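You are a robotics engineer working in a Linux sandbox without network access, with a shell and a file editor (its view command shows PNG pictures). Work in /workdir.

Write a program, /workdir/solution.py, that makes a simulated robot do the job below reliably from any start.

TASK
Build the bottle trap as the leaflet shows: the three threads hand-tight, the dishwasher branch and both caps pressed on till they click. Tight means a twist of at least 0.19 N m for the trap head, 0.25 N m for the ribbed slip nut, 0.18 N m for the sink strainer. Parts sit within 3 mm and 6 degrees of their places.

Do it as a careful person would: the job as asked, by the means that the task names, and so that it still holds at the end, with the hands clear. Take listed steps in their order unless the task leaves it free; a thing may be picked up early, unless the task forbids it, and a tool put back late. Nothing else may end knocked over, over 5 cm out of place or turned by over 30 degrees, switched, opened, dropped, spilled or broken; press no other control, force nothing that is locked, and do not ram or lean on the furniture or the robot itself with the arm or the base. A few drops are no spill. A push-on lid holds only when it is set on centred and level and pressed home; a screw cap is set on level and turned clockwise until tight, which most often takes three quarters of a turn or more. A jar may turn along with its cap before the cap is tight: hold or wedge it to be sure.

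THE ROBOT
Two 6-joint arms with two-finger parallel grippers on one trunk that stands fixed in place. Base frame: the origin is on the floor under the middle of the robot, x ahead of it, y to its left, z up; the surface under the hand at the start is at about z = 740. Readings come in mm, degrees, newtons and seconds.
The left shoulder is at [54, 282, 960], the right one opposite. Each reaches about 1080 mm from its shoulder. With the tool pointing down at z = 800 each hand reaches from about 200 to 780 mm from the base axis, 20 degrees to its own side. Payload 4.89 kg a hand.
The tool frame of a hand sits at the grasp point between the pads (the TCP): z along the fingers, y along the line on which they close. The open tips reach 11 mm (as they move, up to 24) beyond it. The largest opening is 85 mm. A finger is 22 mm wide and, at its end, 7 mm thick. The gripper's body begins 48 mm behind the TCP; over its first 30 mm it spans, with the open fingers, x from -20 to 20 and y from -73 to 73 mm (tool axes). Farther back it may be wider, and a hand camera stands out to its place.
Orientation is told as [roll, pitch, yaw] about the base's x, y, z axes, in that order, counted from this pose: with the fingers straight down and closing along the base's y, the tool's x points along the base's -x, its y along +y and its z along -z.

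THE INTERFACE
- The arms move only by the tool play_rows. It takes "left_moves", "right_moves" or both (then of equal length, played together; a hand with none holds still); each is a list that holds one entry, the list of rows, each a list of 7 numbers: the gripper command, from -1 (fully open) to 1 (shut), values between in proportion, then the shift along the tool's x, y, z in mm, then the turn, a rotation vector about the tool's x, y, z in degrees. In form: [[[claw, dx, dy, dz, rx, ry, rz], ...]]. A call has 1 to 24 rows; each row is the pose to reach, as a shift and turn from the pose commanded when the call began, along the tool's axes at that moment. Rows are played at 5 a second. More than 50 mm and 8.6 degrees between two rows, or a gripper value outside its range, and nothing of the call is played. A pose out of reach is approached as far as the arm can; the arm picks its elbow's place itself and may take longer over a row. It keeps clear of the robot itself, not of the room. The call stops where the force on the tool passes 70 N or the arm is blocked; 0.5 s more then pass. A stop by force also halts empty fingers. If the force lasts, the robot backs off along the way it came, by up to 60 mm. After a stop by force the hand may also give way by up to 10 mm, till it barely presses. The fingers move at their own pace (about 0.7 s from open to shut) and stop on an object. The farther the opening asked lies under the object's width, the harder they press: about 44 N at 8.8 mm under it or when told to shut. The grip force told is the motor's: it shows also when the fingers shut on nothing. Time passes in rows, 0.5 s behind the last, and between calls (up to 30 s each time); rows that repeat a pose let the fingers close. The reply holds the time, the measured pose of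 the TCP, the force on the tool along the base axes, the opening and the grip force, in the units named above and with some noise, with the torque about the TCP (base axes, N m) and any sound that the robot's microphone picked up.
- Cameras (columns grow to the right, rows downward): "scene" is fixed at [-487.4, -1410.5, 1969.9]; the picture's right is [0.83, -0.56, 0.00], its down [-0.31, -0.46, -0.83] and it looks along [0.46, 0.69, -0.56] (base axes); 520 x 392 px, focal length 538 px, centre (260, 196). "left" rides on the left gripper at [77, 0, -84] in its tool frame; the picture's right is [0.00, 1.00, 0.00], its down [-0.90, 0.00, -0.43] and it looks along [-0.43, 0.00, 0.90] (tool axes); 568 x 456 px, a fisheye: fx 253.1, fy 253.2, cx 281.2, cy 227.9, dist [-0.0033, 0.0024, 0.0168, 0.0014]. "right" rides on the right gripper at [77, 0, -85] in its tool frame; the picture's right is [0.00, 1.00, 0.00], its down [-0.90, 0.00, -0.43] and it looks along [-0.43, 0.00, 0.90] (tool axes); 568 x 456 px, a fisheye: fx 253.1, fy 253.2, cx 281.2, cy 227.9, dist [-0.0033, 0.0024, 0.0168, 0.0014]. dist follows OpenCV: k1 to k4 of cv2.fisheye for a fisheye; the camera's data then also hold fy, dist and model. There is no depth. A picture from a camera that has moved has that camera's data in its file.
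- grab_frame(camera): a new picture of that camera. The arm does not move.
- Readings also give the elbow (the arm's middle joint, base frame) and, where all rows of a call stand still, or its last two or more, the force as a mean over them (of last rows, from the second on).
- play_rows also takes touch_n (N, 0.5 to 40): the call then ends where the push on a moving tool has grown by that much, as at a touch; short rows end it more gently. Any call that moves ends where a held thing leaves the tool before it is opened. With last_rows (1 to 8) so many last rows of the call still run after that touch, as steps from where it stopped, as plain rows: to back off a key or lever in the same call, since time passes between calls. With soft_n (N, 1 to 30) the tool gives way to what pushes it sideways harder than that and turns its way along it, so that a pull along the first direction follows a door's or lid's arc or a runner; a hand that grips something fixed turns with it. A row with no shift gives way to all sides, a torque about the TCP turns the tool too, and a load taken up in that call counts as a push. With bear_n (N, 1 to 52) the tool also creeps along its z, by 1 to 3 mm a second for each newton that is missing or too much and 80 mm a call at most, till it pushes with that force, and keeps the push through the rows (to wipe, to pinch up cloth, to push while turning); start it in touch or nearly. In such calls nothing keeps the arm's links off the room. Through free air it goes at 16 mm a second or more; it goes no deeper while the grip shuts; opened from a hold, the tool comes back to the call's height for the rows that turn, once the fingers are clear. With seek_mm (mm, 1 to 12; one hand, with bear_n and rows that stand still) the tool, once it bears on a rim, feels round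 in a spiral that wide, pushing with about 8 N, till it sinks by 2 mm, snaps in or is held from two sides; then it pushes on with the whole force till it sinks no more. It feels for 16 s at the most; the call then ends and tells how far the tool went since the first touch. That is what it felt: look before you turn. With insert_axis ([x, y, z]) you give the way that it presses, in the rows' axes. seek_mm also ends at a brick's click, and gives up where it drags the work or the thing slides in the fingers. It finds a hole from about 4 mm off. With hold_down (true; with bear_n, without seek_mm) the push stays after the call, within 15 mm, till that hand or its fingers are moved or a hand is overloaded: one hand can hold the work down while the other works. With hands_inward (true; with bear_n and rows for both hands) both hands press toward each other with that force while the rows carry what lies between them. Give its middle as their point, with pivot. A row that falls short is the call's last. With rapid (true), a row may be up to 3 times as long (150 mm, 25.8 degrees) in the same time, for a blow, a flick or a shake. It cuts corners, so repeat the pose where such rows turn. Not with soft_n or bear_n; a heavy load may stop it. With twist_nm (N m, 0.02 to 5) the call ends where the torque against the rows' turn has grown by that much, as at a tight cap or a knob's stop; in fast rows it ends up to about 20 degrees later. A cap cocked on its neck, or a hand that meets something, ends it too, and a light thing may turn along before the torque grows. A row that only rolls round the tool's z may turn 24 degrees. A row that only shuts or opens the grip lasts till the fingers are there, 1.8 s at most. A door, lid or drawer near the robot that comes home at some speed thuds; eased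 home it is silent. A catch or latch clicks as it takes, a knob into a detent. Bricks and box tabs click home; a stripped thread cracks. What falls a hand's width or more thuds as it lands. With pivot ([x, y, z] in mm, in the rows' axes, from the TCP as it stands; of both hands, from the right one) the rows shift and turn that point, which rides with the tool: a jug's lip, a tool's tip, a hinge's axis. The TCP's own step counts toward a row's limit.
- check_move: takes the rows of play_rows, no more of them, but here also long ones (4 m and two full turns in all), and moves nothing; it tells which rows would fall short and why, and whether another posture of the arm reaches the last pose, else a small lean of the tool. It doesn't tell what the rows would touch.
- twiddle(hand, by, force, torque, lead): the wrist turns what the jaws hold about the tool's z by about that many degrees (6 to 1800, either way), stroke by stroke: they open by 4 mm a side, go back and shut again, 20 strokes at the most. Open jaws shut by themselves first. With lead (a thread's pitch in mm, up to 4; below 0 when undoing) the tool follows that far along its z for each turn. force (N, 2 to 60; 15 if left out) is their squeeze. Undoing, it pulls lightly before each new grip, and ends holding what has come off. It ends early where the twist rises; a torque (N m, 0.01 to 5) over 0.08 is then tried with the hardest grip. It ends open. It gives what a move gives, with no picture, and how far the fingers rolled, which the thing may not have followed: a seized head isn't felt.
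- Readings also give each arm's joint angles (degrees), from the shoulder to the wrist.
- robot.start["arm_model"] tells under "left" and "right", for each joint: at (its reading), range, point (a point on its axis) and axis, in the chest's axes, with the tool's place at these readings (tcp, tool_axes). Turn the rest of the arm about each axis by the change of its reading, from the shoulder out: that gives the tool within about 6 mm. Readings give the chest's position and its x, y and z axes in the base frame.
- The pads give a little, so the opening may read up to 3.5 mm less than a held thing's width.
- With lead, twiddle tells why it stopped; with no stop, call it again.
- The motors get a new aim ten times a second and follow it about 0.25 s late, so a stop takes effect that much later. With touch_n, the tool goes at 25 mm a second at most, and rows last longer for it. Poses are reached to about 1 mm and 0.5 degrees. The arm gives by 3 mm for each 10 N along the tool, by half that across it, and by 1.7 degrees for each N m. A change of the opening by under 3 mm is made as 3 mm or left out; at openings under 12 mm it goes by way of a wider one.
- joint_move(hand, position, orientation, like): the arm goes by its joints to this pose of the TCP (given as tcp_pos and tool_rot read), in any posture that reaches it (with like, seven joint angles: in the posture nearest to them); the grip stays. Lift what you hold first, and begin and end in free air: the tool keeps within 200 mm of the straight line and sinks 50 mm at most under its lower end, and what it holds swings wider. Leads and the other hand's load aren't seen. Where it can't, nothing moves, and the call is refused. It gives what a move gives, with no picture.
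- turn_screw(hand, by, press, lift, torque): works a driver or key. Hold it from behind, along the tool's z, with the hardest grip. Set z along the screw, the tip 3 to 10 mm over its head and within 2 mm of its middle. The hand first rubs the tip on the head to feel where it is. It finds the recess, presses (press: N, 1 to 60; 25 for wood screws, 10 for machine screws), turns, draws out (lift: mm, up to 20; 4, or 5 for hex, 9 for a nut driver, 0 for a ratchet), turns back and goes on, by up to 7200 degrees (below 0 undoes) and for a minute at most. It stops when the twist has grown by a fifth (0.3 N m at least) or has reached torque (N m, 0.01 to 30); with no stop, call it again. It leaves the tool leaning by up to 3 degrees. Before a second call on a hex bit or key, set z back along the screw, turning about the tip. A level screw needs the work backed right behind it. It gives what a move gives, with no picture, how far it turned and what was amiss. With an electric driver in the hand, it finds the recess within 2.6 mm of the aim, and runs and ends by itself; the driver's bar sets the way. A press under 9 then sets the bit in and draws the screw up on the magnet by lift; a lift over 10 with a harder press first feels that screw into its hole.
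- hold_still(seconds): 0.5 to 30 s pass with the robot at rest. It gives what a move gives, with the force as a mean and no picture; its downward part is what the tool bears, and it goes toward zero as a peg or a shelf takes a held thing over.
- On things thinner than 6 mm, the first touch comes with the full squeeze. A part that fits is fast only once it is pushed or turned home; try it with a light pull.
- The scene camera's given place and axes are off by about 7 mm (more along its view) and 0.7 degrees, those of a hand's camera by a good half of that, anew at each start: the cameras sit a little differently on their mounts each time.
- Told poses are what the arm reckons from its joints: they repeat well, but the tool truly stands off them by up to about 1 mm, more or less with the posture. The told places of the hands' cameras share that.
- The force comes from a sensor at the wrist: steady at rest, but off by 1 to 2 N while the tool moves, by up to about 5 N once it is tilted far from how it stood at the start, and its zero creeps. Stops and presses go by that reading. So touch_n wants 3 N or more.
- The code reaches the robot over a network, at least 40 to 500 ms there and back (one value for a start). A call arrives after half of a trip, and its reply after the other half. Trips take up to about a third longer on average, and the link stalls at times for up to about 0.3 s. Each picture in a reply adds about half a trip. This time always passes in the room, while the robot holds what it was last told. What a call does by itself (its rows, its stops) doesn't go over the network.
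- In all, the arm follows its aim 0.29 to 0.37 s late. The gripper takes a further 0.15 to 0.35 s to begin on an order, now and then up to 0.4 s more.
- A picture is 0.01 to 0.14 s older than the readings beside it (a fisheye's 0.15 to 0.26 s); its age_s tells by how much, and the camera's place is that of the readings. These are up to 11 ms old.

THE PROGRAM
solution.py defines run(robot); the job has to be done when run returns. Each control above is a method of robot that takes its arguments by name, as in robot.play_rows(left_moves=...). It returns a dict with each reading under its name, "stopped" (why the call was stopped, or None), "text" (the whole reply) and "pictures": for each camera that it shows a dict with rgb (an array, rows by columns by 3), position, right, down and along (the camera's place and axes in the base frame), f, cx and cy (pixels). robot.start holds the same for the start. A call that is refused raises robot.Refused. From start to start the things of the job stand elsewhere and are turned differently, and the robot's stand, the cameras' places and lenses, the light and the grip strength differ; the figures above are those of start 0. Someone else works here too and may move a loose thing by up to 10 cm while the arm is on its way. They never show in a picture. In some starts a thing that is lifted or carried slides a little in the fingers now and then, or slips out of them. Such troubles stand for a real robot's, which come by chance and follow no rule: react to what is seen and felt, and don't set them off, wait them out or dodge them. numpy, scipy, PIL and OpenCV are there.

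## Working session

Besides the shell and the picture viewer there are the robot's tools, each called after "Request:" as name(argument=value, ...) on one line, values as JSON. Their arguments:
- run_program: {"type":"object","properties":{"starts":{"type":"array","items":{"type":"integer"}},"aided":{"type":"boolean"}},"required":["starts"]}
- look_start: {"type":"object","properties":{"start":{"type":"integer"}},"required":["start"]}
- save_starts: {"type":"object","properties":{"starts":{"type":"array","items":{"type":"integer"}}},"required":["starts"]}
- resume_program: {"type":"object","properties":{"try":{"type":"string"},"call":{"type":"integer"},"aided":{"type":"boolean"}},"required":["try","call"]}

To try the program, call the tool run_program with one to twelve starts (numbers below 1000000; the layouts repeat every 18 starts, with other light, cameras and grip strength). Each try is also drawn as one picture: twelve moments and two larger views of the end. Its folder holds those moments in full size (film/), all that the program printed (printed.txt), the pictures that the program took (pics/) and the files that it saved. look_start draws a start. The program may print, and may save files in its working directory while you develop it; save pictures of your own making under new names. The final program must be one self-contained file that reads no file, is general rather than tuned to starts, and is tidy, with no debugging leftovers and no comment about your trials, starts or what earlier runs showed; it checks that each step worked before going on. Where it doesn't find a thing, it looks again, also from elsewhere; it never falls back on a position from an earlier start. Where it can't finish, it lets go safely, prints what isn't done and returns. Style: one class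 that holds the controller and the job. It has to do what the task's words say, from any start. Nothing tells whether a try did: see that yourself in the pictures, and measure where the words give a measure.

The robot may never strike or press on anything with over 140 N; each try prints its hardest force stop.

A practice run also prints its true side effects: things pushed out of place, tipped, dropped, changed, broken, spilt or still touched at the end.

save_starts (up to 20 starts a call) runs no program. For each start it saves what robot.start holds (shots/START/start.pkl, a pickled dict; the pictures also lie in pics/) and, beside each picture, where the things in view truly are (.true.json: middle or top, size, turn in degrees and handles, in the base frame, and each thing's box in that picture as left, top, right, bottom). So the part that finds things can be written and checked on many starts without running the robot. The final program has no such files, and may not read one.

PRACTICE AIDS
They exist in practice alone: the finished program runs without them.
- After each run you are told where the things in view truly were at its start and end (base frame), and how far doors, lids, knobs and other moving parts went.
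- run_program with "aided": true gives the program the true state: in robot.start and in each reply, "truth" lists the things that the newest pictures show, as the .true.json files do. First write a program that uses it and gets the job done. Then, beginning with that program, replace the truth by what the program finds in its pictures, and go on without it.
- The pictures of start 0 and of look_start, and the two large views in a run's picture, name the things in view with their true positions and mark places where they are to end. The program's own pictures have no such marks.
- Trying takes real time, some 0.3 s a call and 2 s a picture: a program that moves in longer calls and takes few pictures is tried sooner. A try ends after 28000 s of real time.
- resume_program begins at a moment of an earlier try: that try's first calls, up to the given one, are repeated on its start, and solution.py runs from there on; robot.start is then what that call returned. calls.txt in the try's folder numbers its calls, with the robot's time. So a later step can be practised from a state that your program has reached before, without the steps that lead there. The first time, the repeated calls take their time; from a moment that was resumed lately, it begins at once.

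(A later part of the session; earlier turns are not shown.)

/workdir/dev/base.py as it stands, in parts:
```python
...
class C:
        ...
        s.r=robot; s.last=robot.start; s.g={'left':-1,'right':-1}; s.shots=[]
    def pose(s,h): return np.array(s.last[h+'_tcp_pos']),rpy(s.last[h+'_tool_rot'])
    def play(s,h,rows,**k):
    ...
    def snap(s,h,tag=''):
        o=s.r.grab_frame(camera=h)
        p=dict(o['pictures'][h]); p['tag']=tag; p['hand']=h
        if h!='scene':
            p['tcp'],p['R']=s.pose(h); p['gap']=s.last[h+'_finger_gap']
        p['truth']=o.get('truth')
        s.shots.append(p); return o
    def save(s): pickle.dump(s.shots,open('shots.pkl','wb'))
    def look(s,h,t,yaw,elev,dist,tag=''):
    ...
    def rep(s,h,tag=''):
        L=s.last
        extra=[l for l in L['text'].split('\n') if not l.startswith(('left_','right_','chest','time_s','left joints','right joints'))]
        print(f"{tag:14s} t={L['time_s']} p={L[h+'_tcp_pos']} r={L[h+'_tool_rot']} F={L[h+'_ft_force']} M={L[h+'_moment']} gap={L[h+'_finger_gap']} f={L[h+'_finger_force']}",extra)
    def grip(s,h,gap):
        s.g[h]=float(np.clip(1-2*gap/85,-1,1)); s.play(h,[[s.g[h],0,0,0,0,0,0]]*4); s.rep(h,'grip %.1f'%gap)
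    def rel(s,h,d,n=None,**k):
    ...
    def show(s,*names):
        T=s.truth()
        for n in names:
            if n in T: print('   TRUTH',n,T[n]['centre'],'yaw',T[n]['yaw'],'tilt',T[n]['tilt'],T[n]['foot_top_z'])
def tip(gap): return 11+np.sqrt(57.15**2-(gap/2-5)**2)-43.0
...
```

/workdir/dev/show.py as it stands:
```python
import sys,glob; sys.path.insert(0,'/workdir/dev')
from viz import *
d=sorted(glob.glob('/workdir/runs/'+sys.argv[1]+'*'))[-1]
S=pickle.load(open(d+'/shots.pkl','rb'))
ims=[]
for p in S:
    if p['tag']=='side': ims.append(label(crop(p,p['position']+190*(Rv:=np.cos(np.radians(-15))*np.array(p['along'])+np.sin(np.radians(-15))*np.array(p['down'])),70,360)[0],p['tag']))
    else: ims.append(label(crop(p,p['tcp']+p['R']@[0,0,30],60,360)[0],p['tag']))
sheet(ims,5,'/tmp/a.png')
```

```bash
cd /workdir; cat > dev/exp.py <<'E'
import numpy as np, os, sys, pickle, cv2, time
from scipy.spatial.transform import Rotation as Rot
R0=np.diag([-1.,1,-1]); CAM=np.array([77,0,-84.])
def rpy(a): return Rot.from_euler('xyz',a,degrees=True).as_matrix()@R0
def down(yaw,pitch=0): return rpy([0,pitch,yaw])
def tip(gap): return 10.7+np.sqrt(57.15**2-(gap/2-5)**2)-43.0
def startno(): return int(os.getcwd().split('start')[-1].split('_')[0])
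LOG=open('log.txt','w')
def log(*a): print(*a,file=LOG,flush=True)
class C:
    def __init__(s,robot):
        s.r=robot; s.last=robot.start; s.shots=[]; s.T={}; s.n=0
        s.g={h:(1-2*s.last[h+'_finger_gap']/85 if s.last[h+'_finger_force']<3 else 1) for h in('left','right')}
        s.g={h:float(np.clip(v,-1,1)) for h,v in s.g.items()}
        s.cmd={h:s.pose(h) for h in('left','right')}; s.upd(robot.start)
    def upd(s,o):
        s.T.update({t['name']:t for t in o.get('truth',[])})
    def pose(s,h): return np.array(s.last[h+'_tcp_pos']),rpy(s.last[h+'_tool_rot'])
    def play(s,h,rows,**k):
        p,R=s.cmd[h]; s.n+=1
        s.last=s.r.play_rows(**{h+'_moves':[[list(map(float,r)) for r in rows]]},**k); s.upd(s.last)
        r=np.array(rows[-1],float); pc=p+R@r[1:4]; Rc=R@Rot.from_rotvec(r[4:],degrees=True).as_matrix()
        q,Q=s.pose(h)
        if s.last['stopped'] or 'bear_n' in k:
            z=Rc[:,2]; pc=pc+z*((q-pc)@z)
            Rc=Rc@Rot.from_rotvec([0,0,Rot.from_matrix(Rc.T@Q).as_rotvec()[2]]).as_matrix()
        if np.linalg.norm(q-pc)>1.5 and np.linalg.norm(s.last[h+'_ft_force'])<4: pc=q
        s.cmd[h]=(pc,Rc)
        return s.last
    def move(s,h,p,R,step=40,**k):
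        for _ in range(6):
            p0,Ra=s.cmd[h]
            d=Ra.T@(np.array(p)-p0); w=Rot.from_matrix(Ra.T@R).as_rotvec(degrees=True)
            n=int(max(1,np.ceil(np.linalg.norm(d)/step),np.ceil(np.linalg.norm(w)/8.4)))
            rows=[[s.g[h],*(d*i/n),*(w*i/n)] for i in range(1,min(n,23)+1)]
            s.play(h,rows+[rows[-1]],**k)
            if s.last['stopped']: log('STOP',s.last['stopped']); break
            if np.linalg.norm(s.cmd[h][0]-p)<0.1 and n<=23: break
    def snap(s,h,tag=''):
        o=s.r.grab_frame(camera=h); s.upd(o); s.n+=1
        p=dict(o['pictures'][h]); p['tag']=tag; p['hand']=h
        if h!='scene': p['tcp'],p['R']=s.pose(h); p['gap']=s.last[h+'_finger_gap']
        p['truth']=o.get('truth'); s.shots.append(p); s.save(); return o
    def save(s): pickle.dump(s.shots,open('shots.pkl','wb'))
    def look(s,h,t,yaw,elev,dist,tag='',snap=True):
        R=down(yaw,-(90-elev)+10)
        v=Rot.from_euler('z',yaw,degrees=True).apply([np.cos(np.radians(elev)),0,-np.sin(np.radians(elev))])
        s.move(h,np.array(t)-v*dist-R@CAM,R)
        if snap: return s.snap(h,tag)
    def rep(s,h,tag=''):
        L=s.last
        extra=[l.replace('the force on the tool changed by as much as was asked','touch').split('; the commanded')[0] for l in L['text'].split('\n') if not l.startswith(('left_','right_','chest','time_s','left joints','right joints'))]
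        f=lambda v:','.join('%g'%x for x in v)
        log(f"{s.n} {tag} p={f(L[h+'_tcp_pos'])} r={f(L[h+'_tool_rot'])} F={f(L[h+'_ft_force'])} Mz={L[h+'_moment'][2]} g={L[h+'_finger_gap']}/{L[h+'_finger_force']}",*extra)
    def grip(s,h,gap,rep=False):
        s.g[h]=float(np.clip(1-2*gap/85,-1,1)); s.play(h,[[s.g[h],0,0,0,0,0,0]]*2)
        if rep: s.rep(h,'grip %.1f'%gap)
    def rel(s,h,d,n=None,**k):
        _,R=s.cmd[h]; d=R.T@np.array(d,float); n=n or int(np.ceil(np.linalg.norm(d)/30)) or 1
        return s.play(h,[[s.g[h],*(d*i/n),0,0,0] for i in range(1,n+1)],**k)
    def still(s,h,n=2,**k): return s.play(h,[[s.g[h],0,0,0,0,0,0]]*n,**k)
    def turn(s,h,deg,n=None,**k):
        n=n or int(np.ceil(abs(deg)/8)); return s.play(h,[[s.g[h],0,0,0,0,0,deg*i/n] for i in range(1,n+1)],**k)
    def show(s,*names):
        for n in names:
            if n in s.T: t=s.T[n]; log('   TRUTH',n,t['centre'],'yaw',t['yaw'],'tilt',t['tilt'],t['foot_top_z'])
    def xy(s,n,off=0):
        t=s.T[n]; a=np.radians(t['yaw']); return np.array(t['centre'][:2])+off*np.array([np.cos(a),np.sin(a)])
    def pick(s,h,n,ztip,w,yaw,squeeze=3,up=60,off=0,extra=16):
        z=ztip+tip(w); s.g[h]=1-2*min(85,w+extra)/85
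        p,R=s.cmd[h]
        s.move(h,[*s.xy(n,off),max(p[2],z+60)],down(yaw)); s.move(h,[*s.xy(n,off),z+50],down(yaw)); s.still(h)
        s.move(h,[*s.xy(n,off),z+40],down(yaw))
        s.move(h,[*s.xy(n,off),z],down(yaw)); s.grip(h,w-squeeze,True); z=s.pose(h)[0][2]
        s.rel(h,[0,0,12],n=4); s.rep(h,'lifted '+n); s.show(n)
        s.rel(h,[0,0,up-12]); return z
E
cat > solution.py <<'E'
import sys,time; sys.path.insert(0,'/workdir/dev')
from exp import *
def run(robot):
    c=C(robot); h='left'; t0=time.time(); k=startno()//18
    S=c.xy('trap bowl stand')
    c.move(h,[650,122,950],down(0))
    z=c.pick(h,'catch cup',818-9,42,90,up=100)
    c.move(h,[*S,z+85],down(0))
    c.rel(h,[0,0,-85],n=20,touch_n=4); c.rep(h,'cup in')
    c.grip(h,60); c.rel(h,[0,0,60]); c.show('catch cup')
    for zt in [761.5+k*0.8,763,764]:
        z=c.pick(h,'bowl seal',zt,50,0,squeeze=[3,5,9][k%3],up=100); c.snap(h,'held')
        if c.T['bowl seal']['centre'][2]>800: break
    c.move(h,[*S,z+85],down(0))
    c.rel(h,[0,0,-25],n=20,touch_n=4); c.rep(h,'seal on')
    c.grip(h,65); c.rel(h,[0,0,60]); c.show('bowl seal'); c.snap(h,'held')
    z=c.pick(h,'trap head',826-11,40,90,squeeze=10,up=110,off=-31.5)
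    y0=[90,150,30][k%3]
    c.move(h,[*S,z+95],down(y0))
    c.rel(h,[0,0,-45],n=20,touch_n=5); c.rep(h,'head on'); log('head base z',c.pose(h)[0][2]-z+752)
    tot=0
    for i in range(16):
        y=c.last[h+'_tool_rot'][2]
        if y<-95:
            p=c.pose(h)[0]; c.grip(h,56); c.turn(h,-240,n=12); c.move(h,[*S,p[2]],c.cmd[h][1]); c.grip(h,30); y=c.last[h+'_tool_rot'][2]
        o=c.turn(h,60,bear_n=10,twist_nm=0.12); tot+=y-c.last[h+'_tool_rot'][2]; c.rep(h,'turn %d'%tot)
        if o['stopped']: break
    c.still(h); c.rep(h); c.show('trap head','trap bowl stand','bowl seal')
    for i in range(12):
        o=c.turn(h,4); c.rep(h,'more')
        if c.last[h+'_moment'][2]>0.45: break
    c.grip(h,70,True); c.show('trap head','trap bowl stand','bowl seal')
    log('real',time.time()-t0)
E
```

```text
(no output)
```

Request:
run_program(starts=[14,32,50], aided=true)

```text
start 14: the program ran to its end; ended at 170 s after 99 calls; force stops 0; side effects: none; picture: runs/007_start14/film.png
truly, at the start (base frame, mm): catch cup middle [699.0, 122.0, 785.0], turned 156.0 degrees; bowl seal middle [495.0, 250.0, 763.0], turned -90.0 degrees; vent float middle [552.0, 164.0, 764.0], turned 35.0 degrees; dip tube middle [606.0, -375.0, 822.0], turned 21.0 degrees; slip washer middle [485.0, -140.0, 764.0], turned -90.0 degrees; strainer gasket middle [585.0, -300.0, 763.0], turned -90.0 degrees; strainer insert middle [685.0, -220.0, 770.0], turned -90.0 degrees; trap head middle [595.0, 248.0, 789.0], turned -90.0 degrees; vent cap middle [526.0, 337.0, 765.0], turned -159.0 degrees; ribbed slip nut middle [477.0, -234.0, 763.0], turned 79.0 degrees; dishwasher branch middle [498.0, -49.0, 779.0], turned -63.0 degrees; spigot cap middle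 [676.0, -377.0, 750.0], turned 52.0 degrees; sink strainer middle [683.0, -121.0, 772.0], turned 95.0 degrees; trap bowl stand middle [635.0, 0.0, 791.0], turned -90.0 degrees; trap parts board middle [690.0, 0.0, 761.0], turned -90.0 degrees; yellow dish towel middle [820.0, -491.0, 769.0], its own corners [[933.0, -545.0, 746.0], [835.0, -499.0, 741.0], [741.0, -443.0, 741.0], [850.0, -430.0, 741.0]], 16% lying open
truly, at the end (base frame, mm): catch cup middle [635.0, 0.0, 807.0], turned 66.0 degrees; bowl seal middle [496.0, 250.0, 763.0], turned -91.0 degrees; vent float middle [552.0, 164.0, 764.0], turned 35.0 degrees; dip tube middle [606.0, -375.0, 822.0], turned 21.0 degrees; slip washer middle [485.0, -140.0, 764.0], turned -90.0 degrees; strainer gasket middle [585.0, -300.0, 763.0], turned -90.0 degrees; strainer insert middle [685.0, -220.0, 770.0], turned -90.0 degrees; trap head middle [665.0, -9.0, 857.0], turned -17.0 degrees; vent cap middle [526.0, 337.0, 765.0], turned -159.0 degrees; ribbed slip nut middle [477.0, -234.0, 763.0], turned 79.0 degrees; dishwasher branch middle [498.0, -49.0, 779.0], turned -63.0 degrees; spigot cap middle [676.0, -377.0, 750.0], turned 52.0 degrees; sink strainer middle [683.0, -121.0, 772.0], turned 95.0 degrees; trap bowl stand middle [635.0, 0.0, 791.0], turned -90.0 degrees; trap parts board middle [690.0, 0.0, 761.0], turned -90.0 degrees; leaflet middle [839.0, 0.0, 885.0], turned -90.0 degrees

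start 32: the program ran to its end; ended at 167 s after 98 calls; force stops 0; side effects: none; picture: runs/007_start32/film.png
truly, at the start (base frame, mm): catch cup middle [699.0, 122.0, 785.0], turned 156.0 degrees; bowl seal middle [495.0, 250.0, 763.0], turned -90.0 degrees; vent float middle [552.0, 164.0, 764.0], turned 35.0 degrees; dip tube middle [606.0, -375.0, 822.0], turned 21.0 degrees; slip washer middle [485.0, -140.0, 764.0], turned -90.0 degrees; strainer gasket middle [585.0, -300.0, 763.0], turned -90.0 degrees; strainer insert middle [685.0, -220.0, 770.0], turned -90.0 degrees; trap head middle [595.0, 249.0, 789.0], turned -90.0 degrees; vent cap middle [526.0, 337.0, 765.0], turned -159.0 degrees; ribbed slip nut middle [477.0, -234.0, 763.0], turned 79.0 degrees; dishwasher branch middle [498.0, -49.0, 779.0], turned -63.0 degrees; spigot cap middle [676.0, -377.0, 750.0], turned 52.0 degrees; sink strainer middle [683.0, -121.0, 772.0], turned 95.0 degrees; trap bowl stand middle [635.0, 0.0, 791.0], turned -90.0 degrees; trap parts board middle [690.0, 0.0, 761.0], turned -90.0 degrees; leaflet middle [839.0, 0.0, 885.0], turned -90.0 degrees
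truly, at the end (base frame, mm): catch cup middle [636.0, -1.0, 807.0], turned 67.0 degrees; bowl seal middle [494.0, 243.0, 763.0], turned -92.0 degrees; vent float middle [552.0, 164.0, 764.0], turned 35.0 degrees; dip tube middle [606.0, -375.0, 822.0], turned 21.0 degrees; slip washer middle [485.0, -140.0, 764.0], turned -90.0 degrees; strainer gasket middle [585.0, -300.0, 763.0], turned -90.0 degrees; strainer insert middle [685.0, -220.0, 770.0], turned -90.0 degrees; trap head middle [658.0, 22.0, 857.0], turned 45.0 degrees; vent cap middle [526.0, 337.0, 765.0], turned -159.0 degrees; ribbed slip nut middle [477.0, -234.0, 763.0], turned 79.0 degrees; dishwasher branch middle [498.0, -49.0, 779.0], turned -63.0 degrees; spigot cap middle [676.0, -377.0, 750.0], turned 52.0 degrees; sink strainer middle [683.0, -121.0, 772.0], turned 95.0 degrees; trap bowl stand middle [635.0, 0.0, 791.0], turned -90.0 degrees; trap parts board middle [690.0, 0.0, 761.0], turned -90.0 degrees; leaflet middle [839.0, 0.0, 885.0], turned -90.0 degrees

start 50: the program ran to its end; ended at 191 s after 101 calls; force stops 0; side effects: none; picture: runs/007_start50/film.png
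truly, at the start (base frame, mm): catch cup middle [699.0, 122.0, 785.0], turned 156.0 degrees; bowl seal middle [495.0, 250.0, 763.0], turned -90.0 degrees; vent float middle [552.0, 164.0, 764.0], turned 35.0 degrees; dip tube middle [606.0, -375.0, 822.0], turned 21.0 degrees; slip washer middle [485.0, -140.0, 764.0], turned -90.0 degrees; strainer gasket middle [585.0, -300.0, 763.0], turned -90.0 degrees; strainer insert middle [685.0, -220.0, 770.0], turned -90.0 degrees; trap head middle [595.0, 249.0, 789.0], turned -90.0 degrees; vent cap middle [526.0, 337.0, 765.0], turned -159.0 degrees; ribbed slip nut middle [477.0, -234.0, 763.0], turned 79.0 degrees; dishwasher branch middle [498.0, -49.0, 779.0], turned -63.0 degrees; spigot cap middle [676.0, -377.0, 750.0], turned 52.0 degrees; sink strainer middle [683.0, -121.0, 772.0], turned 95.0 degrees; trap bowl stand middle [635.0, 0.0, 791.0], turned -90.0 degrees; trap parts board middle [690.0, 0.0, 761.0], turned -90.0 degrees; leaflet middle [839.0, 0.0, 885.0], turned -90.0 degrees
truly, at the end (base frame, mm): catch cup middle [635.0, 1.0, 807.0], turned 66.0 degrees; bowl seal middle [496.0, 239.0, 763.0], turned -91.0 degrees; vent float middle [552.0, 164.0, 764.0], turned 35.0 degrees; dip tube middle [606.0, -375.0, 822.0], turned 21.0 degrees; slip washer middle [485.0, -140.0, 764.0], turned -90.0 degrees; strainer gasket middle [585.0, -300.0, 763.0], turned -90.0 degrees; strainer insert middle [685.0, -220.0, 770.0], turned -90.0 degrees; trap head middle [643.0, -31.0, 857.0], turned -77.0 degrees; vent cap middle [526.0, 337.0, 765.0], turned -159.0 degrees; ribbed slip nut middle [477.0, -234.0, 763.0], turned 79.0 degrees; dishwasher branch middle [498.0, -49.0, 779.0], turned -63.0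 degrees; spigot cap middle [676.0, -377.0, 750.0], turned 52.0 degrees; sink strainer middle [683.0, -121.0, 772.0], turned 95.0 degrees; trap bowl stand middle [635.0, 0.0, 791.0], turned -90.0 degrees; trap parts board middle [690.0, 0.0, 761.0], turned -90.0 degrees; leaflet middle [839.0, 0.0, 885.0], turned -90.0 degrees
```

```bash
cd /workdir; for s in 14 32 50; do tail -n +5 runs/007_start$s/log.txt | cut -c1-170; done
```

```text
   TRUTH catch cup [635.0, 0.0, 807.0] yaw 66.0 tilt 0 [774.0, 840.0]
19 grip 47.0 p=494,250.3,782.6 r=-0.1,-0.1,-0.3 F=0.2,-0.3,-0.1 Mz=0.0 g=50.0/10.8
20 lifted bowl seal p=494.9,250.1,793.8 r=-0.1,-0.1,-0.3 F=-0.3,-0.3,-0.2 Mz=-0.01 g=46.8/0.1 stopped in row 4 (left hand): the held thing left the tool
   TRUTH bowl seal [496.0, 250.0, 763.0] yaw -90.0 tilt 0 [760.0, 766.0]
28 grip 47.0 p=495.3,250.3,784.3 r=-0.1,-0.1,0.2 F=0.1,0.2,-0.5 Mz=0.0 g=50.0/11.4
29 lifted bowl seal p=496,250,794.3 r=-0.1,-0.1,0.2 F=0.2,-0.2,-0.5 Mz=-0.01 g=46.8/0.0 stopped in row 4 (left hand): the held thing left the tool
   TRUTH bowl seal [496.0, 250.0, 763.0] yaw -91.0 tilt 0 [760.0, 766.0]
37 grip 47.0 p=495.6,250.2,785.4 r=-0.1,-0.1,0.2 F=-0.1,-0.1,0 Mz=0.01 g=50.0/9.6
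38 lifted bowl seal p=497,249.8,793.3 r=-0.1,-0.1,0.2 F=0,-0.4,-0.6 Mz=-0.01 g=46.8/0.0 stopped in row 3 (left hand): the held thing left the tool
   TRUTH bowl seal [496.0, 250.0, 763.0] yaw -91.0 tilt 0 [760.0, 766.0]
42 seal on p=635.5,0.4,851.1 r=-0.1,-0.1,0.2 F=-0.4,0,0.7 Mz=0.01 g=46.8/0.3 stopped in row 18 (left hand): touch
   TRUTH bowl seal [496.0, 250.0, 763.0] yaw -91.0 tilt 0 [760.0, 766.0]
52 grip 30.0 p=594.5,279.6,837.9 r=-0.1,0.3,90 F=-0.3,0.2,0.7 Mz=0.01 g=40.9/42.3
53 lifted trap head p=594.5,279.6,850.1 r=-0.1,0.3,90 F=0,-0.2,-1.9 Mz=-0.01 g=40.9/42.9
   TRUTH trap head [594.0, 249.0, 801.0] yaw -90.0 tilt 0 [764.0, 838.0]
57 head on p=635.3,-0.3,912.1 r=-0.1,0.3,89.9 F=-0.5,0.1,-0.1 Mz=-0.02 g=40.9/42.6 stopped in row 11 (left hand): touch
head base z 826.2
58 turn 60 p=634.8,-0,911.8 r=-0.1,0.3,29.9 F=-4.3,2.6,8.4 Mz=0.04 g=40.9/42.7
59 turn 120 p=634.6,0.9,911.2 r=-0.1,0,-30.2 F=-4.8,2.7,8.2 Mz=0.06 g=40.9/42.8
60 turn 179 p=635.4,1.2,911.1 r=-0.1,0,-90 F=-0.5,2.9,8 Mz=0.05 g=40.9/43.2
61 turn 239 p=636,0.7,910.6 r=-0.1,0.1,-149.9 F=-0.4,3.1,10.1 Mz=0.05 g=40.9/43.1
66 turn 299 p=634.6,0,911.2 r=-0.1,0,30 F=-2.1,1.1,10 Mz=0.05 g=40.3/41.7
67 turn 359 p=634.2,0.9,910.7 r=0,0,-30.1 F=-0.8,3.5,10.1 Mz=0.04 g=40.3/41.6
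68 turn 419 p=635.2,1.3,910.8 r=0,0,-90.2 F=0.1,5.6,10 Mz=0.03 g=40.3/41.6
69 turn 479 p=636.1,0.7,910.3 r=-0.1,0.2,-150.1 F=3.1,3.8,9.5 Mz=0.04 g=40.3/41.0
74 turn 539 p=634.8,0,910.7 r=-0.3,0.2,30 F=-0.9,0.8,10.3 Mz=0.03 g=40.9/42.7
75 turn 599 p=634.5,0.7,910.4 r=-0.2,-0.1,-30 F=0,3,10.3 Mz=0.04 g=40.9/42.4
76 turn 659 p=635.5,1.3,909.7 r=-0.2,-0.2,-90.2 F=0.9,2.2,8.5 Mz=0.05 g=40.9/42.9
77 turn 719 p=635.7,0.7,909.8 r=-0.1,0.2,-150 F=3.7,1,7.8 Mz=0.04 g=40.9/42.8
82 turn 779 p=634.7,-0,909.3 r=-0.2,0,29.9 F=-2.7,1.1,9.8 Mz=0.03 g=40.9/43.3
83 turn 839 p=634.7,0.7,909 r=-0.1,0.1,-30.1 F=-4.6,2.5,10.2 Mz=0.04 g=40.9/43.2
84 turn 899 p=635.4,1.1,908.8 r=-0.1,0,-90 F=-0.7,3.1,9.7 Mz=0.04 g=40.9/43.0
85 turn 959 p=636.2,0.7,908.6 r=-0.1,0.1,-150.2 F=-1.1,2.6,10.1 Mz=0.04 g=40.9/43.1
86  p=636.2,0.7,908.6 r=-0.1,0.1,-150.2 F=-0.5,2.3,9.6 Mz=0.03 g=40.9/43.0
   TRUTH trap head [662.0, 16.0, 858.0] yaw 31.0 tilt 0 [821.0, 895.0]
   TRUTH trap bowl stand [635.0, 0.0, 791.0] yaw -90.0 tilt 0 [752.0, 830.0]
   TRUTH bowl seal [496.0, 250.0, 763.0] yaw -91.0 tilt 0 [760.0, 766.0]
87 more p=636.2,0.6,908.6 r=-0.1,0.2,-153.9 F=1.5,1.2,9.6 Mz=0.05 g=40.9/42.9
88 more p=636.2,0.6,908.6 r=-0.1,0.2,-158.1 F=2.3,0.9,9.4 Mz=0.04 g=40.9/43.4
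89 more p=636.2,0.5,908.6 r=-0.1,0.2,-162.1 F=2,0.8,9.4 Mz=0.04 g=40.9/42.9
90 more p=636.2,0.5,908.6 r=-0.1,0.2,-166 F=2.2,0.7,7.5 Mz=0.05 g=40.9/42.8
91 more p=636.2,0.4,908.5 r=-0.1,0.2,-170.3 F=2.4,0.5,6.9 Mz=0.04 g=40.9/42.9
92 more p=636.2,0.4,908.5 r=-0.1,0.2,-173.9 F=1.8,1.2,7 Mz=0.04 g=40.9/42.8
93 more p=636.2,0.3,908.5 r=-0.1,0.3,-178.2 F=1.7,1,7.2 Mz=0.05 g=40.9/42.8
94 more p=636.2,0.3,908.5 r=-0.1,0.3,178.1 F=1.8,1.3,7.4 Mz=0.03 g=40.9/43.0
95 more p=636.2,0.2,908.4 r=-0.1,0.3,173.9 F=2,1.2,7.3 Mz=0.04 g=40.9/42.9
96 more p=636.2,-0.1,908.1 r=-0.1,0.3,169.9 F=1.9,1.2,7.5 Mz=0.04 g=40.9/43.0
97 more p=636.1,-0.1,908.1 r=-0.1,0.4,166.2 F=0.6,-0.6,6.9 Mz=0.04 g=40.9/42.9
98 more p=636.1,-0.2,908.1 r=-0.1,0.3,161.9 F=0.4,-0.1,7.1 Mz=0.04 g=40.9/42.5
99 grip 70.0 p=636.1,-0.2,908.1 r=-0.1,0.3,161.9 F=0.1,0,-0.6 Mz=0.0 g=70.0/0.0
   TRUTH trap head [665.0, -9.0, 857.0] yaw -17.0 tilt 0 [820.0, 894.0]
   TRUTH trap bowl stand [635.0, 0.0, 791.0] yaw -90.0 tilt 0 [752.0, 830.0]
   TRUTH bowl seal [496.0, 250.0, 763.0] yaw -91.0 tilt 0 [760.0, 766.0]
real 173.7677993774414
   TRUTH catch cup [636.0, 0.0, 807.0] yaw 67.0 tilt 0 [774.0, 840.0]
19 grip 45.0 p=494.5,249.8,783.1 r=0.2,-0.1,-0.1 F=0.3,-0.2,-0.3 Mz=0.0 g=50.0/18.5
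20 lifted bowl seal p=494.9,249.4,791.5 r=0.2,-0.1,-0.1 F=0.2,-0.4,-0.4 Mz=-0.04 g=43.2/0.0 stopped in row 3 (left hand): the held thing left the tool
   TRUTH bowl seal [495.0, 249.0, 764.0] yaw -90.0 tilt 3 [760.0, 769.0]
28 grip 45.0 p=494.2,248.6,784 r=0.2,-0.1,-0.1 F=0,-0.4,-0.5 Mz=-0.01 g=50.0/19.1
29 lifted bowl seal p=494.3,248.4,792.4 r=0.2,-0.1,-0.1 F=-0.2,-0.2,-0.2 Mz=-0.04 g=43.2/0.2 stopped in row 3 (left hand): the held thing left the tool
   TRUTH bowl seal [495.0, 246.0, 764.0] yaw -91.0 tilt 9 [757.0, 771.0]
37 grip 45.0 p=494.3,245.6,785.2 r=0.2,-0.1,-0.1 F=0.1,0.1,0.3 Mz=-0.01 g=45.1/0.9
38 lifted bowl seal p=494.2,245.5,797.1 r=0.2,-0.1,-0.1 F=0.1,0,-0.4 Mz=-0.05 g=45.1/0.0
   TRUTH bowl seal [494.0, 243.0, 763.0] yaw -92.0 tilt 15 [753.0, 773.0]
43 seal on p=635.8,0.4,851.8 r=0.1,-0.1,-0.1 F=0,-1,1.1 Mz=0.02 g=45.1/0.4 stopped in row 18 (left hand): touch
   TRUTH bowl seal [494.0, 243.0, 763.0] yaw -92.0 tilt 15 [753.0, 773.0]
52 grip 30.0 p=595.5,281.4,838.8 r=-0.1,-0.3,90.3 F=0.5,-0.1,1 Mz=-0.03 g=40.8/31.8
53 lifted trap head p=595.2,281.4,850.3 r=-0.2,-0.4,90.3 F=0.2,-0.8,-1.4 Mz=-0.03 g=40.8/31.7
   TRUTH trap head [595.0, 249.0, 801.0] yaw -90.0 tilt 0 [763.0, 838.0]
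56 head on p=634.1,0.9,912.8 r=-0.2,0.1,149.9 F=-3.3,1.3,-1 Mz=-0.01 g=40.8/32.0 stopped in row 12 (left hand): touch
head base z 826.0
57 turn 59 p=635.3,1.5,912.4 r=-0.2,-0.1,90.3 F=-4.9,2.2,8.3 Mz=0.02 g=40.8/31.9
58 turn 119 p=636.3,0.8,911.9 r=-0.1,-0.3,30.3 F=-1.8,3.3,9.4 Mz=0.02 g=40.8/31.7
59 turn 179 p=636,-0.3,911.5 r=0.1,-0.3,-29.8 F=-0.3,-0.5,9.2 Mz=0.03 g=40.8/32.2
60 turn 239 p=635.2,-0.8,911.1 r=0.3,0,-89.6 F=-3.6,-1.4,9.9 Mz=0.02 g=40.8/31.7
61 turn 299 p=634.2,-0.3,910.7 r=0.2,0,-149.7 F=-7.7,-1.1,8 Mz=0.01 g=40.8/31.3
66 turn 359 p=635.1,0.1,910.1 r=-0.1,-0.4,30.3 F=-1.9,1.6,9.3 Mz=0.03 g=40.5/30.9
67 turn 419 p=635.1,0.4,909.6 r=0.1,-0.1,-29.8 F=-1.9,0.9,10.1 Mz=0.02 g=40.5/30.3
68 turn 479 p=635.2,0.4,909 r=0.1,-0.1,-89.5 F=-0.3,3.4,9.7 Mz=0.01 g=40.5/29.8
69 turn 539 p=635.4,0.2,908.6 r=0.1,0.1,-149.6 F=-1,1.2,10.2 Mz=0.0 g=40.5/30.2
74 turn 598 p=635.1,0.2,908.1 r=-0.1,-0.2,30.4 F=-2.3,1.7,9.5 Mz=0.01 g=40.8/31.2
75 turn 658 p=635.1,0.5,907.7 r=0,-0.2,-29.6 F=-2,1.7,9.8 Mz=0.02 g=40.8/31.4
76 turn 718 p=635.3,0.5,907.3 r=0.2,0.1,-89.6 F=-2.3,1,9.9 Mz=0.01 g=40.8/31.6
77 turn 779 p=635.3,0.2,906.8 r=0.1,0.1,-149.9 F=-2.6,1.2,9.6 Mz=0.03 g=40.8/31.7
82 turn 838 p=634.4,-0.2,906.3 r=-0.2,-0.1,30.4 F=-2,1.3,9.8 Mz=0.0 g=40.8/31.9
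83 turn 899 p=634.6,0.6,906 r=0,-0.2,-29.8 F=-1.9,1.2,9.9 Mz=-0.02 g=40.8/32.3
84 turn 959 p=635.4,1,905.6 r=0.3,0.1,-89.9 F=0,2.7,9.3 Mz=0.01 g=40.8/31.4
85  p=635.4,1,905.6 r=0.3,0.2,-89.9 F=-0.1,2.6,9.7 Mz=0.01 g=40.8/31.7
   TRUTH trap head [634.0, 32.0, 858.0] yaw 93.0 tilt 0 [821.0, 895.0]
   TRUTH trap bowl stand [635.0, 0.0, 791.0] yaw -90.0 tilt 0 [752.0, 830.0]
   TRUTH bowl seal [494.0, 243.0, 763.0] yaw -92.0 tilt 16 [753.0, 773.0]
86 more p=635.5,1,905.6 r=0.3,0.2,-93.6 F=-0.6,3.1,10.1 Mz=0.05 g=40.8/31.7
87 more p=635.5,1,905.6 r=0.3,0.2,-97.7 F=-0.5,2.8,9.8 Mz=0.01 g=40.8/32.1
88 more p=635.6,0.9,905.5 r=0.3,0.2,-101.6 F=-0.7,3.1,9.9 Mz=0.02 g=40.8/31.9
89 more p=635.6,0.9,905.5 r=0.3,0.2,-105.6 F=-0.9,2.7,10.2 Mz=0.03 g=40.8/31.7
90 more p=635.7,0.9,905.5 r=0.3,0.3,-109.7 F=-0.4,2.7,9.5 Mz=0.01 g=40.8/31.4
91 more p=635.7,0.8,905.4 r=0.3,0.3,-113.8 F=-0.6,3,9.4 Mz=0.01 g=40.8/32.0
92 more p=635.7,0.8,905.4 r=0.3,0.4,-117.6 F=-0.6,2.3,10.3 Mz=0.02 g=40.8/32.1
93 more p=635.8,0.7,905.4 r=0.2,0.5,-121.6 F=-1,2.8,7.4 Mz=0.02 g=40.8/31.8
94 more p=635.9,0.8,905.3 r=0.2,0.3,-125.6 F=-0.3,2.3,7.8 Mz=0.02 g=40.8/31.6
95 more p=635.8,0.7,905.3 r=0.2,0.3,-129.6 F=3.1,0.1,7.5 Mz=0.03 g=40.8/32.1
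96 more p=635.9,0.7,905.3 r=0.2,0.4,-133.8 F=2.3,1.6,7.4 Mz=0.01 g=40.8/31.9
97 more p=635.9,0.6,905.3 r=0.2,0.4,-137.6 F=2.1,1.7,7.1 Mz=0.02 g=40.8/31.7
98 grip 70.0 p=635.9,0.7,905.3 r=0.2,0.4,-137.7 F=0,-0.2,-0.3 Mz=-0.01 g=70.5/0.1
   TRUTH trap head [658.0, 22.0, 857.0] yaw 45.0 tilt 0 [820.0, 894.0]
   TRUTH trap bowl stand [635.0, 0.0, 791.0] yaw -90.0 tilt 0 [752.0, 830.0]
   TRUTH bowl seal [494.0, 243.0, 763.0] yaw -92.0 tilt 16 [753.0, 773.0]
real 174.59055614471436
   TRUTH catch cup [634.0, 1.0, 807.0] yaw 67.0 tilt 0 [774.0, 840.0]
19 grip 41.0 p=495.7,249.8,784.1 r=0.2,-0.1,0.1 F=0.2,0.1,0.6 Mz=0.0 g=49.9/34.6
20 lifted bowl seal p=495.7,249.7,794.4 r=0.1,-0.2,0.1 F=0.4,0.3,-0.1 Mz=0.0 g=40.0/0.1 stopped in row 4 (left hand): the held thing left the tool
   TRUTH bowl seal [495.0, 247.0, 764.0] yaw -90.0 tilt 7 [759.0, 770.0]
28 grip 41.0 p=495.5,246.5,785.8 r=0.3,-0.2,0.1 F=-0.5,0.8,4.1 Mz=0.01 g=41.1/0.7
29 lifted bowl seal p=495.4,246.8,796 r=0.1,-0.1,0.1 F=0.2,0.4,-0.4 Mz=-0.01 g=40.7/0.1
   TRUTH bowl seal [495.0, 243.0, 763.0] yaw -89.0 tilt 16 [753.0, 773.0]
37 grip 41.0 p=495.4,242.5,786.1 r=0.2,-0.1,0.1 F=0.6,0,2.9 Mz=0.02 g=40.7/0.4
38 lifted bowl seal p=495,242.6,797.1 r=0.1,-0.1,0.1 F=-0.4,0.6,0.2 Mz=0.0 g=40.7/0.0
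   TRUTH bowl seal [496.0, 239.0, 763.0] yaw -91.0 tilt 19 [751.0, 775.0]
42 seal on p=634.8,-0.7,861.5 r=0.2,-0.1,0.1 F=0.5,0.5,1.2 Mz=0.02 g=40.7/0.3 stopped in row 11 (left hand): touch
   TRUTH bowl seal [496.0, 239.0, 763.0] yaw -91.0 tilt 19 [751.0, 775.0]
51 grip 30.0 p=595.5,280.3,838.2 r=-0.2,0.2,90 F=0.5,0.6,1.1 Mz=0.01 g=40.7/38.6
52 lifted trap head p=595.8,280.2,850.2 r=-0.2,0.1,90 F=0.2,0.2,-1.4 Mz=0.0 g=40.7/39.5
   TRUTH trap head [596.0, 249.0, 801.0] yaw -91.0 tilt 0 [764.0, 838.0]
55 head on p=634.5,0.2,912.2 r=-0.1,-0.3,29.8 F=-0.5,1.4,0.5 Mz=0.02 g=40.7/39.1 stopped in row 11 (left hand): touch
head base z 826.0
56 turn 59 p=634.6,-0.1,911.8 r=-0.1,-0.3,-29.8 F=-5.2,4.1,9.2 Mz=0.05 g=40.7/38.7
57 turn 119 p=634.7,-0.3,911.4 r=0,0,-90 F=-4,4,8.9 Mz=0.05 g=40.7/38.7
58 turn 179 p=634.3,-0.2,911.1 r=0,0.3,-150 F=-4.3,3,7 Mz=0.04 g=40.7/38.4
63 turn 239 p=635.2,0.4,910.8 r=0,0,30 F=-1.9,1,9.9 Mz=0.04 g=40.7/38.1
64 turn 299 p=635.2,-0.3,910.3 r=0.1,-0.3,-30.1 F=-3.7,2.3,9.3 Mz=0.05 g=40.5/37.6
65 turn 359 p=634.7,-0.6,909.8 r=0.2,0,-90 F=-3.5,0,10.3 Mz=0.06 g=40.5/37.3
66 turn 419 p=634.3,-0.2,909.3 r=0.1,0.1,-150.1 F=-6.3,1.6,7.9 Mz=0.05 g=40.5/37.4
71 turn 479 p=634.7,0.1,908.9 r=-0.1,-0.3,29.9 F=-2.9,1.8,10 Mz=0.03 g=40.7/39.4
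72 turn 539 p=634.8,-0.2,908.5 r=0.1,-0.1,-30 F=-2.4,1.6,9.9 Mz=0.05 g=40.7/39.0
73 turn 599 p=634.5,-0.3,908.1 r=0.2,0,-89.8 F=-2.5,0.8,7.5 Mz=0.05 g=40.7/38.6
74 turn 659 p=634.3,-0.1,907.7 r=0.1,0.4,-149.8 F=-2.9,1.6,10.3 Mz=0.05 g=40.7/39.0
79 turn 719 p=634.7,0,907.6 r=-0.2,-0.1,30 F=-2.2,1.3,10.7 Mz=0.04 g=40.7/39.2
80 turn 779 p=634.8,0.2,907 r=0,-0.1,-30 F=-2.4,1.7,10.4 Mz=0.05 g=40.7/39.1
81 turn 839 p=634.8,0.2,906.6 r=0.1,0,-90.1 F=-1.1,0.8,8.1 Mz=0.06 g=40.7/38.9
82 turn 899 p=634.6,0.2,906.2 r=0.1,0.2,-150.1 F=-1.4,1.3,8.3 Mz=0.06 g=40.7/39.1
87 turn 959 p=634.2,-0.3,905.6 r=-0.2,-0.2,30 F=-3.9,3.4,8.6 Mz=0.03 g=40.5/37.5
88  p=634.2,-0.3,905.6 r=-0.2,-0.2,30 F=-3.5,3.5,8.8 Mz=0.03 g=40.5/36.8
   TRUTH trap head [663.0, -15.0, 858.0] yaw -29.0 tilt 0 [821.0, 895.0]
   TRUTH trap bowl stand [635.0, 0.0, 791.0] yaw -90.0 tilt 0 [752.0, 830.0]
   TRUTH bowl seal [496.0, 239.0, 763.0] yaw -91.0 tilt 19 [751.0, 775.0]
89 more p=634.2,-0.2,905.6 r=-0.2,-0.2,25.9 F=-4.4,3.8,8.7 Mz=0.04 g=40.5/37.8
90 more p=634.2,-0.2,905.6 r=-0.2,-0.1,22.1 F=-4.4,3.2,8.6 Mz=0.04 g=40.5/37.5
91 more p=634.2,-0.2,905.6 r=-0.2,-0.1,18 F=-4.2,2.7,9.2 Mz=0.04 g=40.5/36.9
92 more p=634.2,-0.1,905.5 r=-0.2,-0.1,14.1 F=-4.6,2.9,8.6 Mz=0.05 g=40.5/38.0
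93 more p=634.2,-0.1,905.5 r=0,-0.3,9.8 F=-4.1,2.7,8 Mz=0.06 g=40.5/38.0
94 more p=634.2,-0.1,905.5 r=0,-0.3,6.1 F=-4,3.1,9 Mz=0.06 g=40.5/36.7
95 more p=634.2,-0.1,905.5 r=0,-0.3,1.9 F=-4.1,2.9,9.1 Mz=0.04 g=40.5/37.2
96 more p=634.4,0.1,905.6 r=0,-0.2,-1.9 F=-3.9,3,9 Mz=0.06 g=40.5/37.6
97 more p=634.5,0.1,905.6 r=0,-0.2,-6.1 F=-4.3,2.8,8.7 Mz=0.05 g=40.5/37.1
98 more p=634.5,0.1,905.6 r=0,-0.2,-9.8 F=-4.3,3.2,8.3 Mz=0.06 g=40.5/36.9
99 more p=634.5,0.2,905.6 r=-0.1,-0.2,-13.9 F=-4.4,3.1,8.9 Mz=0.06 g=40.5/37.1
100 more p=634.6,0.2,905.6 r=-0.1,-0.2,-18 F=-4.8,3,9.5 Mz=0.05 g=40.5/37.4
101 grip 70.0 p=634.5,0.3,905.6 r=-0.1,-0.2,-18 F=-0.6,0,0.4 Mz=0.0 g=70.0/0.2
   TRUTH trap head [643.0, -31.0, 857.0] yaw -77.0 tilt 0 [820.0, 894.0]
   TRUTH trap bowl stand [635.0, 0.0, 791.0] yaw -90.0 tilt 0 [752.0, 830.0]
   TRUTH bowl seal [496.0, 239.0, 763.0] yaw -91.0 tilt 19 [751.0, 775.0]
real 194.24190711975098
```

```bash
cd /workdir; cat > solution.py <<'E'
import sys,time; sys.path.insert(0,'/workdir/dev')
from exp import *
def run(robot):
    c=C(robot); t0=time.time(); k=startno()//18
    h,o,n,w,yaw=[('left','right','bowl seal',50,90),('right','left','slip washer',41,90),('right','left','strainer gasket',48,90)][k]
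    P=c.xy(n)
    if k==0: c.move(h,[*P,1000],down(yaw)); c.look(o,[*P,765],90,22,190,'side')
    if k==1: c.move(h,[*P,1000],down(yaw)); c.look(o,[*P,765],-75,24,190,'side')
    c.g[h]=1-2*(w+14)/85
    c.move(h,[*P,1000],down(yaw)); c.move(h,[*P,840],down(yaw))
    for zt in [753,759,761]:
        c.move(h,[*P,zt+tip(w)],down(yaw)); c.grip(h,w-5,True); log(' tip',c.pose(h)[0][2]-tip(w))
        if zt>753:
            if k<2: c.snap(o,'side')
            for i in range(7):
                c.rel(h,[0,0,1.2]); c.rep(h,'up'); c.show(n)
                if k<2 and i in(2,5): c.snap(o,'side')
            if c.T[n]['centre'][2]>768: break
        c.grip(h,w+14)
E
sed -i 's/,70,360)\[0\],p\[.tag.\]))$/,float(sys.argv[2]) if len(sys.argv)>2 else 70,360)[0],p["tag"]))/' dev/show.py

```

```text
(no output)
```

Request:
run_program(starts=[14,32,50], aided=true)

```text
start 14: the program ran to its end; ended at 42 s after 34 calls; force stops 0; side effects: none; picture: runs/008_start14/film.png
truly, at the start (base frame, mm): catch cup middle [699.0, 122.0, 785.0], turned 156.0 degrees; bowl seal middle [495.0, 250.0, 763.0], turned -90.0 degrees; vent float middle [552.0, 164.0, 764.0], turned 35.0 degrees; dip tube middle [606.0, -375.0, 822.0], turned 21.0 degrees; slip washer middle [485.0, -140.0, 764.0], turned -90.0 degrees; strainer gasket middle [585.0, -300.0, 763.0], turned -90.0 degrees; strainer insert middle [685.0, -220.0, 770.0], turned -90.0 degrees; trap head middle [595.0, 248.0, 789.0], turned -90.0 degrees; vent cap middle [526.0, 337.0, 765.0], turned -159.0 degrees; ribbed slip nut middle [477.0, -234.0, 763.0], turned 79.0 degrees; dishwasher branch middle [498.0, -49.0, 779.0], turned -63.0 degrees; spigot cap middle [676.0, -377.0, 750.0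], turned 52.0 degrees; sink strainer middle [683.0, -121.0, 772.0], turned 95.0 degrees; trap bowl stand middle [635.0, 0.0, 791.0], turned -90.0 degrees; trap parts board middle [690.0, 0.0, 761.0], turned -90.0 degrees; yellow dish towel middle [820.0, -491.0, 769.0], its own corners [[933.0, -545.0, 746.0], [835.0, -499.0, 741.0], [741.0, -443.0, 741.0], [850.0, -430.0, 741.0]], 16% lying open
truly, at the end (base frame, mm): catch cup middle [699.0, 122.0, 785.0], turned 156.0 degrees; bowl seal middle [488.0, 250.0, 764.0], turned -90.0 degrees; vent float middle [552.0, 164.0, 764.0], turned 35.0 degrees; dip tube middle [606.0, -375.0, 822.0], turned 21.0 degrees; slip washer middle [485.0, -140.0, 764.0], turned -90.0 degrees; strainer gasket middle [585.0, -300.0, 763.0], turned -90.0 degrees; strainer insert middle [685.0, -220.0, 770.0], turned -90.0 degrees; trap head middle [595.0, 248.0, 789.0], turned -90.0 degrees; vent cap middle [526.0, 337.0, 765.0], turned -159.0 degrees; ribbed slip nut middle [477.0, -234.0, 763.0], turned 79.0 degrees; dishwasher branch middle [498.0, -49.0, 779.0], turned -63.0 degrees; spigot cap middle [676.0, -377.0, 750.0], turned 52.0 degrees; sink strainer middle [683.0, -121.0, 772.0], turned 95.0 degrees; trap bowl stand middle [635.0, 0.0, 791.0], turned -90.0 degrees; trap parts board middle [690.0, 0.0, 761.0], turned -90.0 degrees; leaflet middle [839.0, 0.0, 885.0], turned -90.0 degrees

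start 32: the program ran to its end; ended at 26 s after 20 calls; force stops 0; side effects: trap washer is still touched; picture: runs/008_start32/film.png
truly, at the start (base frame, mm): catch cup middle [699.0, 122.0, 785.0], turned 156.0 degrees; bowl seal middle [495.0, 250.0, 763.0], turned -90.0 degrees; vent float middle [552.0, 164.0, 764.0], turned 35.0 degrees; dip tube middle [606.0, -375.0, 822.0], turned 21.0 degrees; slip washer middle [485.0, -140.0, 764.0], turned -90.0 degrees; strainer gasket middle [585.0, -300.0, 763.0], turned -90.0 degrees; strainer insert middle [685.0, -220.0, 770.0], turned -90.0 degrees; trap head middle [595.0, 249.0, 789.0], turned -90.0 degrees; vent cap middle [526.0, 337.0, 765.0], turned -159.0 degrees; ribbed slip nut middle [477.0, -234.0, 763.0], turned 79.0 degrees; dishwasher branch middle [498.0, -49.0, 779.0], turned -63.0 degrees; spigot cap middle [676.0, -377.0, 750.0], turned 52.0 degrees; sink strainer middle [683.0, -121.0, 772.0], turned 95.0 degrees; trap bowl stand middle [635.0, 0.0, 791.0], turned -90.0 degrees; trap parts board middle [690.0, 0.0, 761.0], turned -90.0 degrees; leaflet middle [839.0, 0.0, 885.0], turned -90.0 degrees
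truly, at the end (base frame, mm): catch cup middle [699.0, 122.0, 785.0], turned 156.0 degrees; dip tube middle [606.0, -375.0, 822.0], turned 21.0 degrees; slip washer middle [485.0, -140.0, 773.0], turned -90.0 degrees; strainer gasket middle [585.0, -300.0, 763.0], turned -90.0 degrees; strainer insert middle [685.0, -220.0, 770.0], turned -90.0 degrees; vent cap middle [526.0, 337.0, 765.0], turned -159.0 degrees; ribbed slip nut middle [477.0, -234.0, 763.0], turned 79.0 degrees; dishwasher branch middle [498.0, -49.0, 779.0], turned -63.0 degrees; spigot cap middle [676.0, -377.0, 750.0], turned 52.0 degrees; sink strainer middle [683.0, -121.0, 772.0], turned 95.0 degrees; trap bowl stand middle [635.0, 0.0, 791.0], turned -90.0 degrees; trap parts board middle [690.0, 0.0, 761.0], turned -90.0 degrees; leaflet middle [839.0, 0.0, 885.0], turned -90.0 degrees

start 50: the program ran to its end; ended at 38 s after 25 calls; force stops 1, the hardest at 70 N; side effects: trap tube is still touched; picture: runs/008_start50/film.png
truly, at the start (base frame, mm): catch cup middle [699.0, 122.0, 785.0], turned 156.0 degrees; bowl seal middle [495.0, 250.0, 763.0], turned -90.0 degrees; vent float middle [552.0, 164.0, 764.0], turned 35.0 degrees; dip tube middle [606.0, -375.0, 822.0], turned 21.0 degrees; slip washer middle [485.0, -140.0, 764.0], turned -90.0 degrees; strainer gasket middle [585.0, -300.0, 763.0], turned -90.0 degrees; strainer insert middle [685.0, -220.0, 770.0], turned -90.0 degrees; trap head middle [595.0, 249.0, 789.0], turned -90.0 degrees; vent cap middle [526.0, 337.0, 765.0], turned -159.0 degrees; ribbed slip nut middle [477.0, -234.0, 763.0], turned 79.0 degrees; dishwasher branch middle [498.0, -49.0, 779.0], turned -63.0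 degrees; spigot cap middle [676.0, -377.0, 750.0], turned 52.0 degrees; sink strainer middle [683.0, -121.0, 772.0], turned 95.0 degrees; trap bowl stand middle [635.0, 0.0, 791.0], turned -90.0 degrees; trap parts board middle [690.0, 0.0, 761.0], turned -90.0 degrees; leaflet middle [839.0, 0.0, 885.0], turned -90.0 degrees
truly, at the end (base frame, mm): catch cup middle [699.0, 122.0, 785.0], turned 156.0 degrees; bowl seal middle [495.0, 250.0, 763.0], turned -90.0 degrees; vent float middle [552.0, 164.0, 764.0], turned 35.0 degrees; dip tube middle [605.0, -368.0, 823.0], turned 20.0 degrees; slip washer middle [485.0, -140.0, 764.0], turned -90.0 degrees; strainer gasket middle [585.0, -300.0, 763.0], turned -90.0 degrees; strainer insert middle [685.0, -220.0, 770.0], turned -90.0 degrees; trap head middle [595.0, 249.0, 789.0], turned -90.0 degrees; vent cap middle [526.0, 337.0, 765.0], turned -159.0 degrees; ribbed slip nut middle [477.0, -234.0, 763.0], turned 79.0 degrees; dishwasher branch middle [498.0, -49.0, 779.0], turned -63.0 degrees; spigot cap middle [676.0, -377.0, 750.0], turned 52.0 degrees; sink strainer middle [683.0, -121.0, 772.0], turned 95.0 degrees; yellow dish towel middle [820.0, -491.0, 769.0], its own corners [[933.0, -544.0, 746.0], [835.0, -499.0, 741.0], [742.0, -443.0, 741.0], [850.0, -429.0, 741.0]], 16% lying open; trap bowl stand middle [635.0, 0.0, 791.0], turned -90.0 degrees; trap parts board middle [690.0, 0.0, 761.0], turned -90.0 degrees
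```

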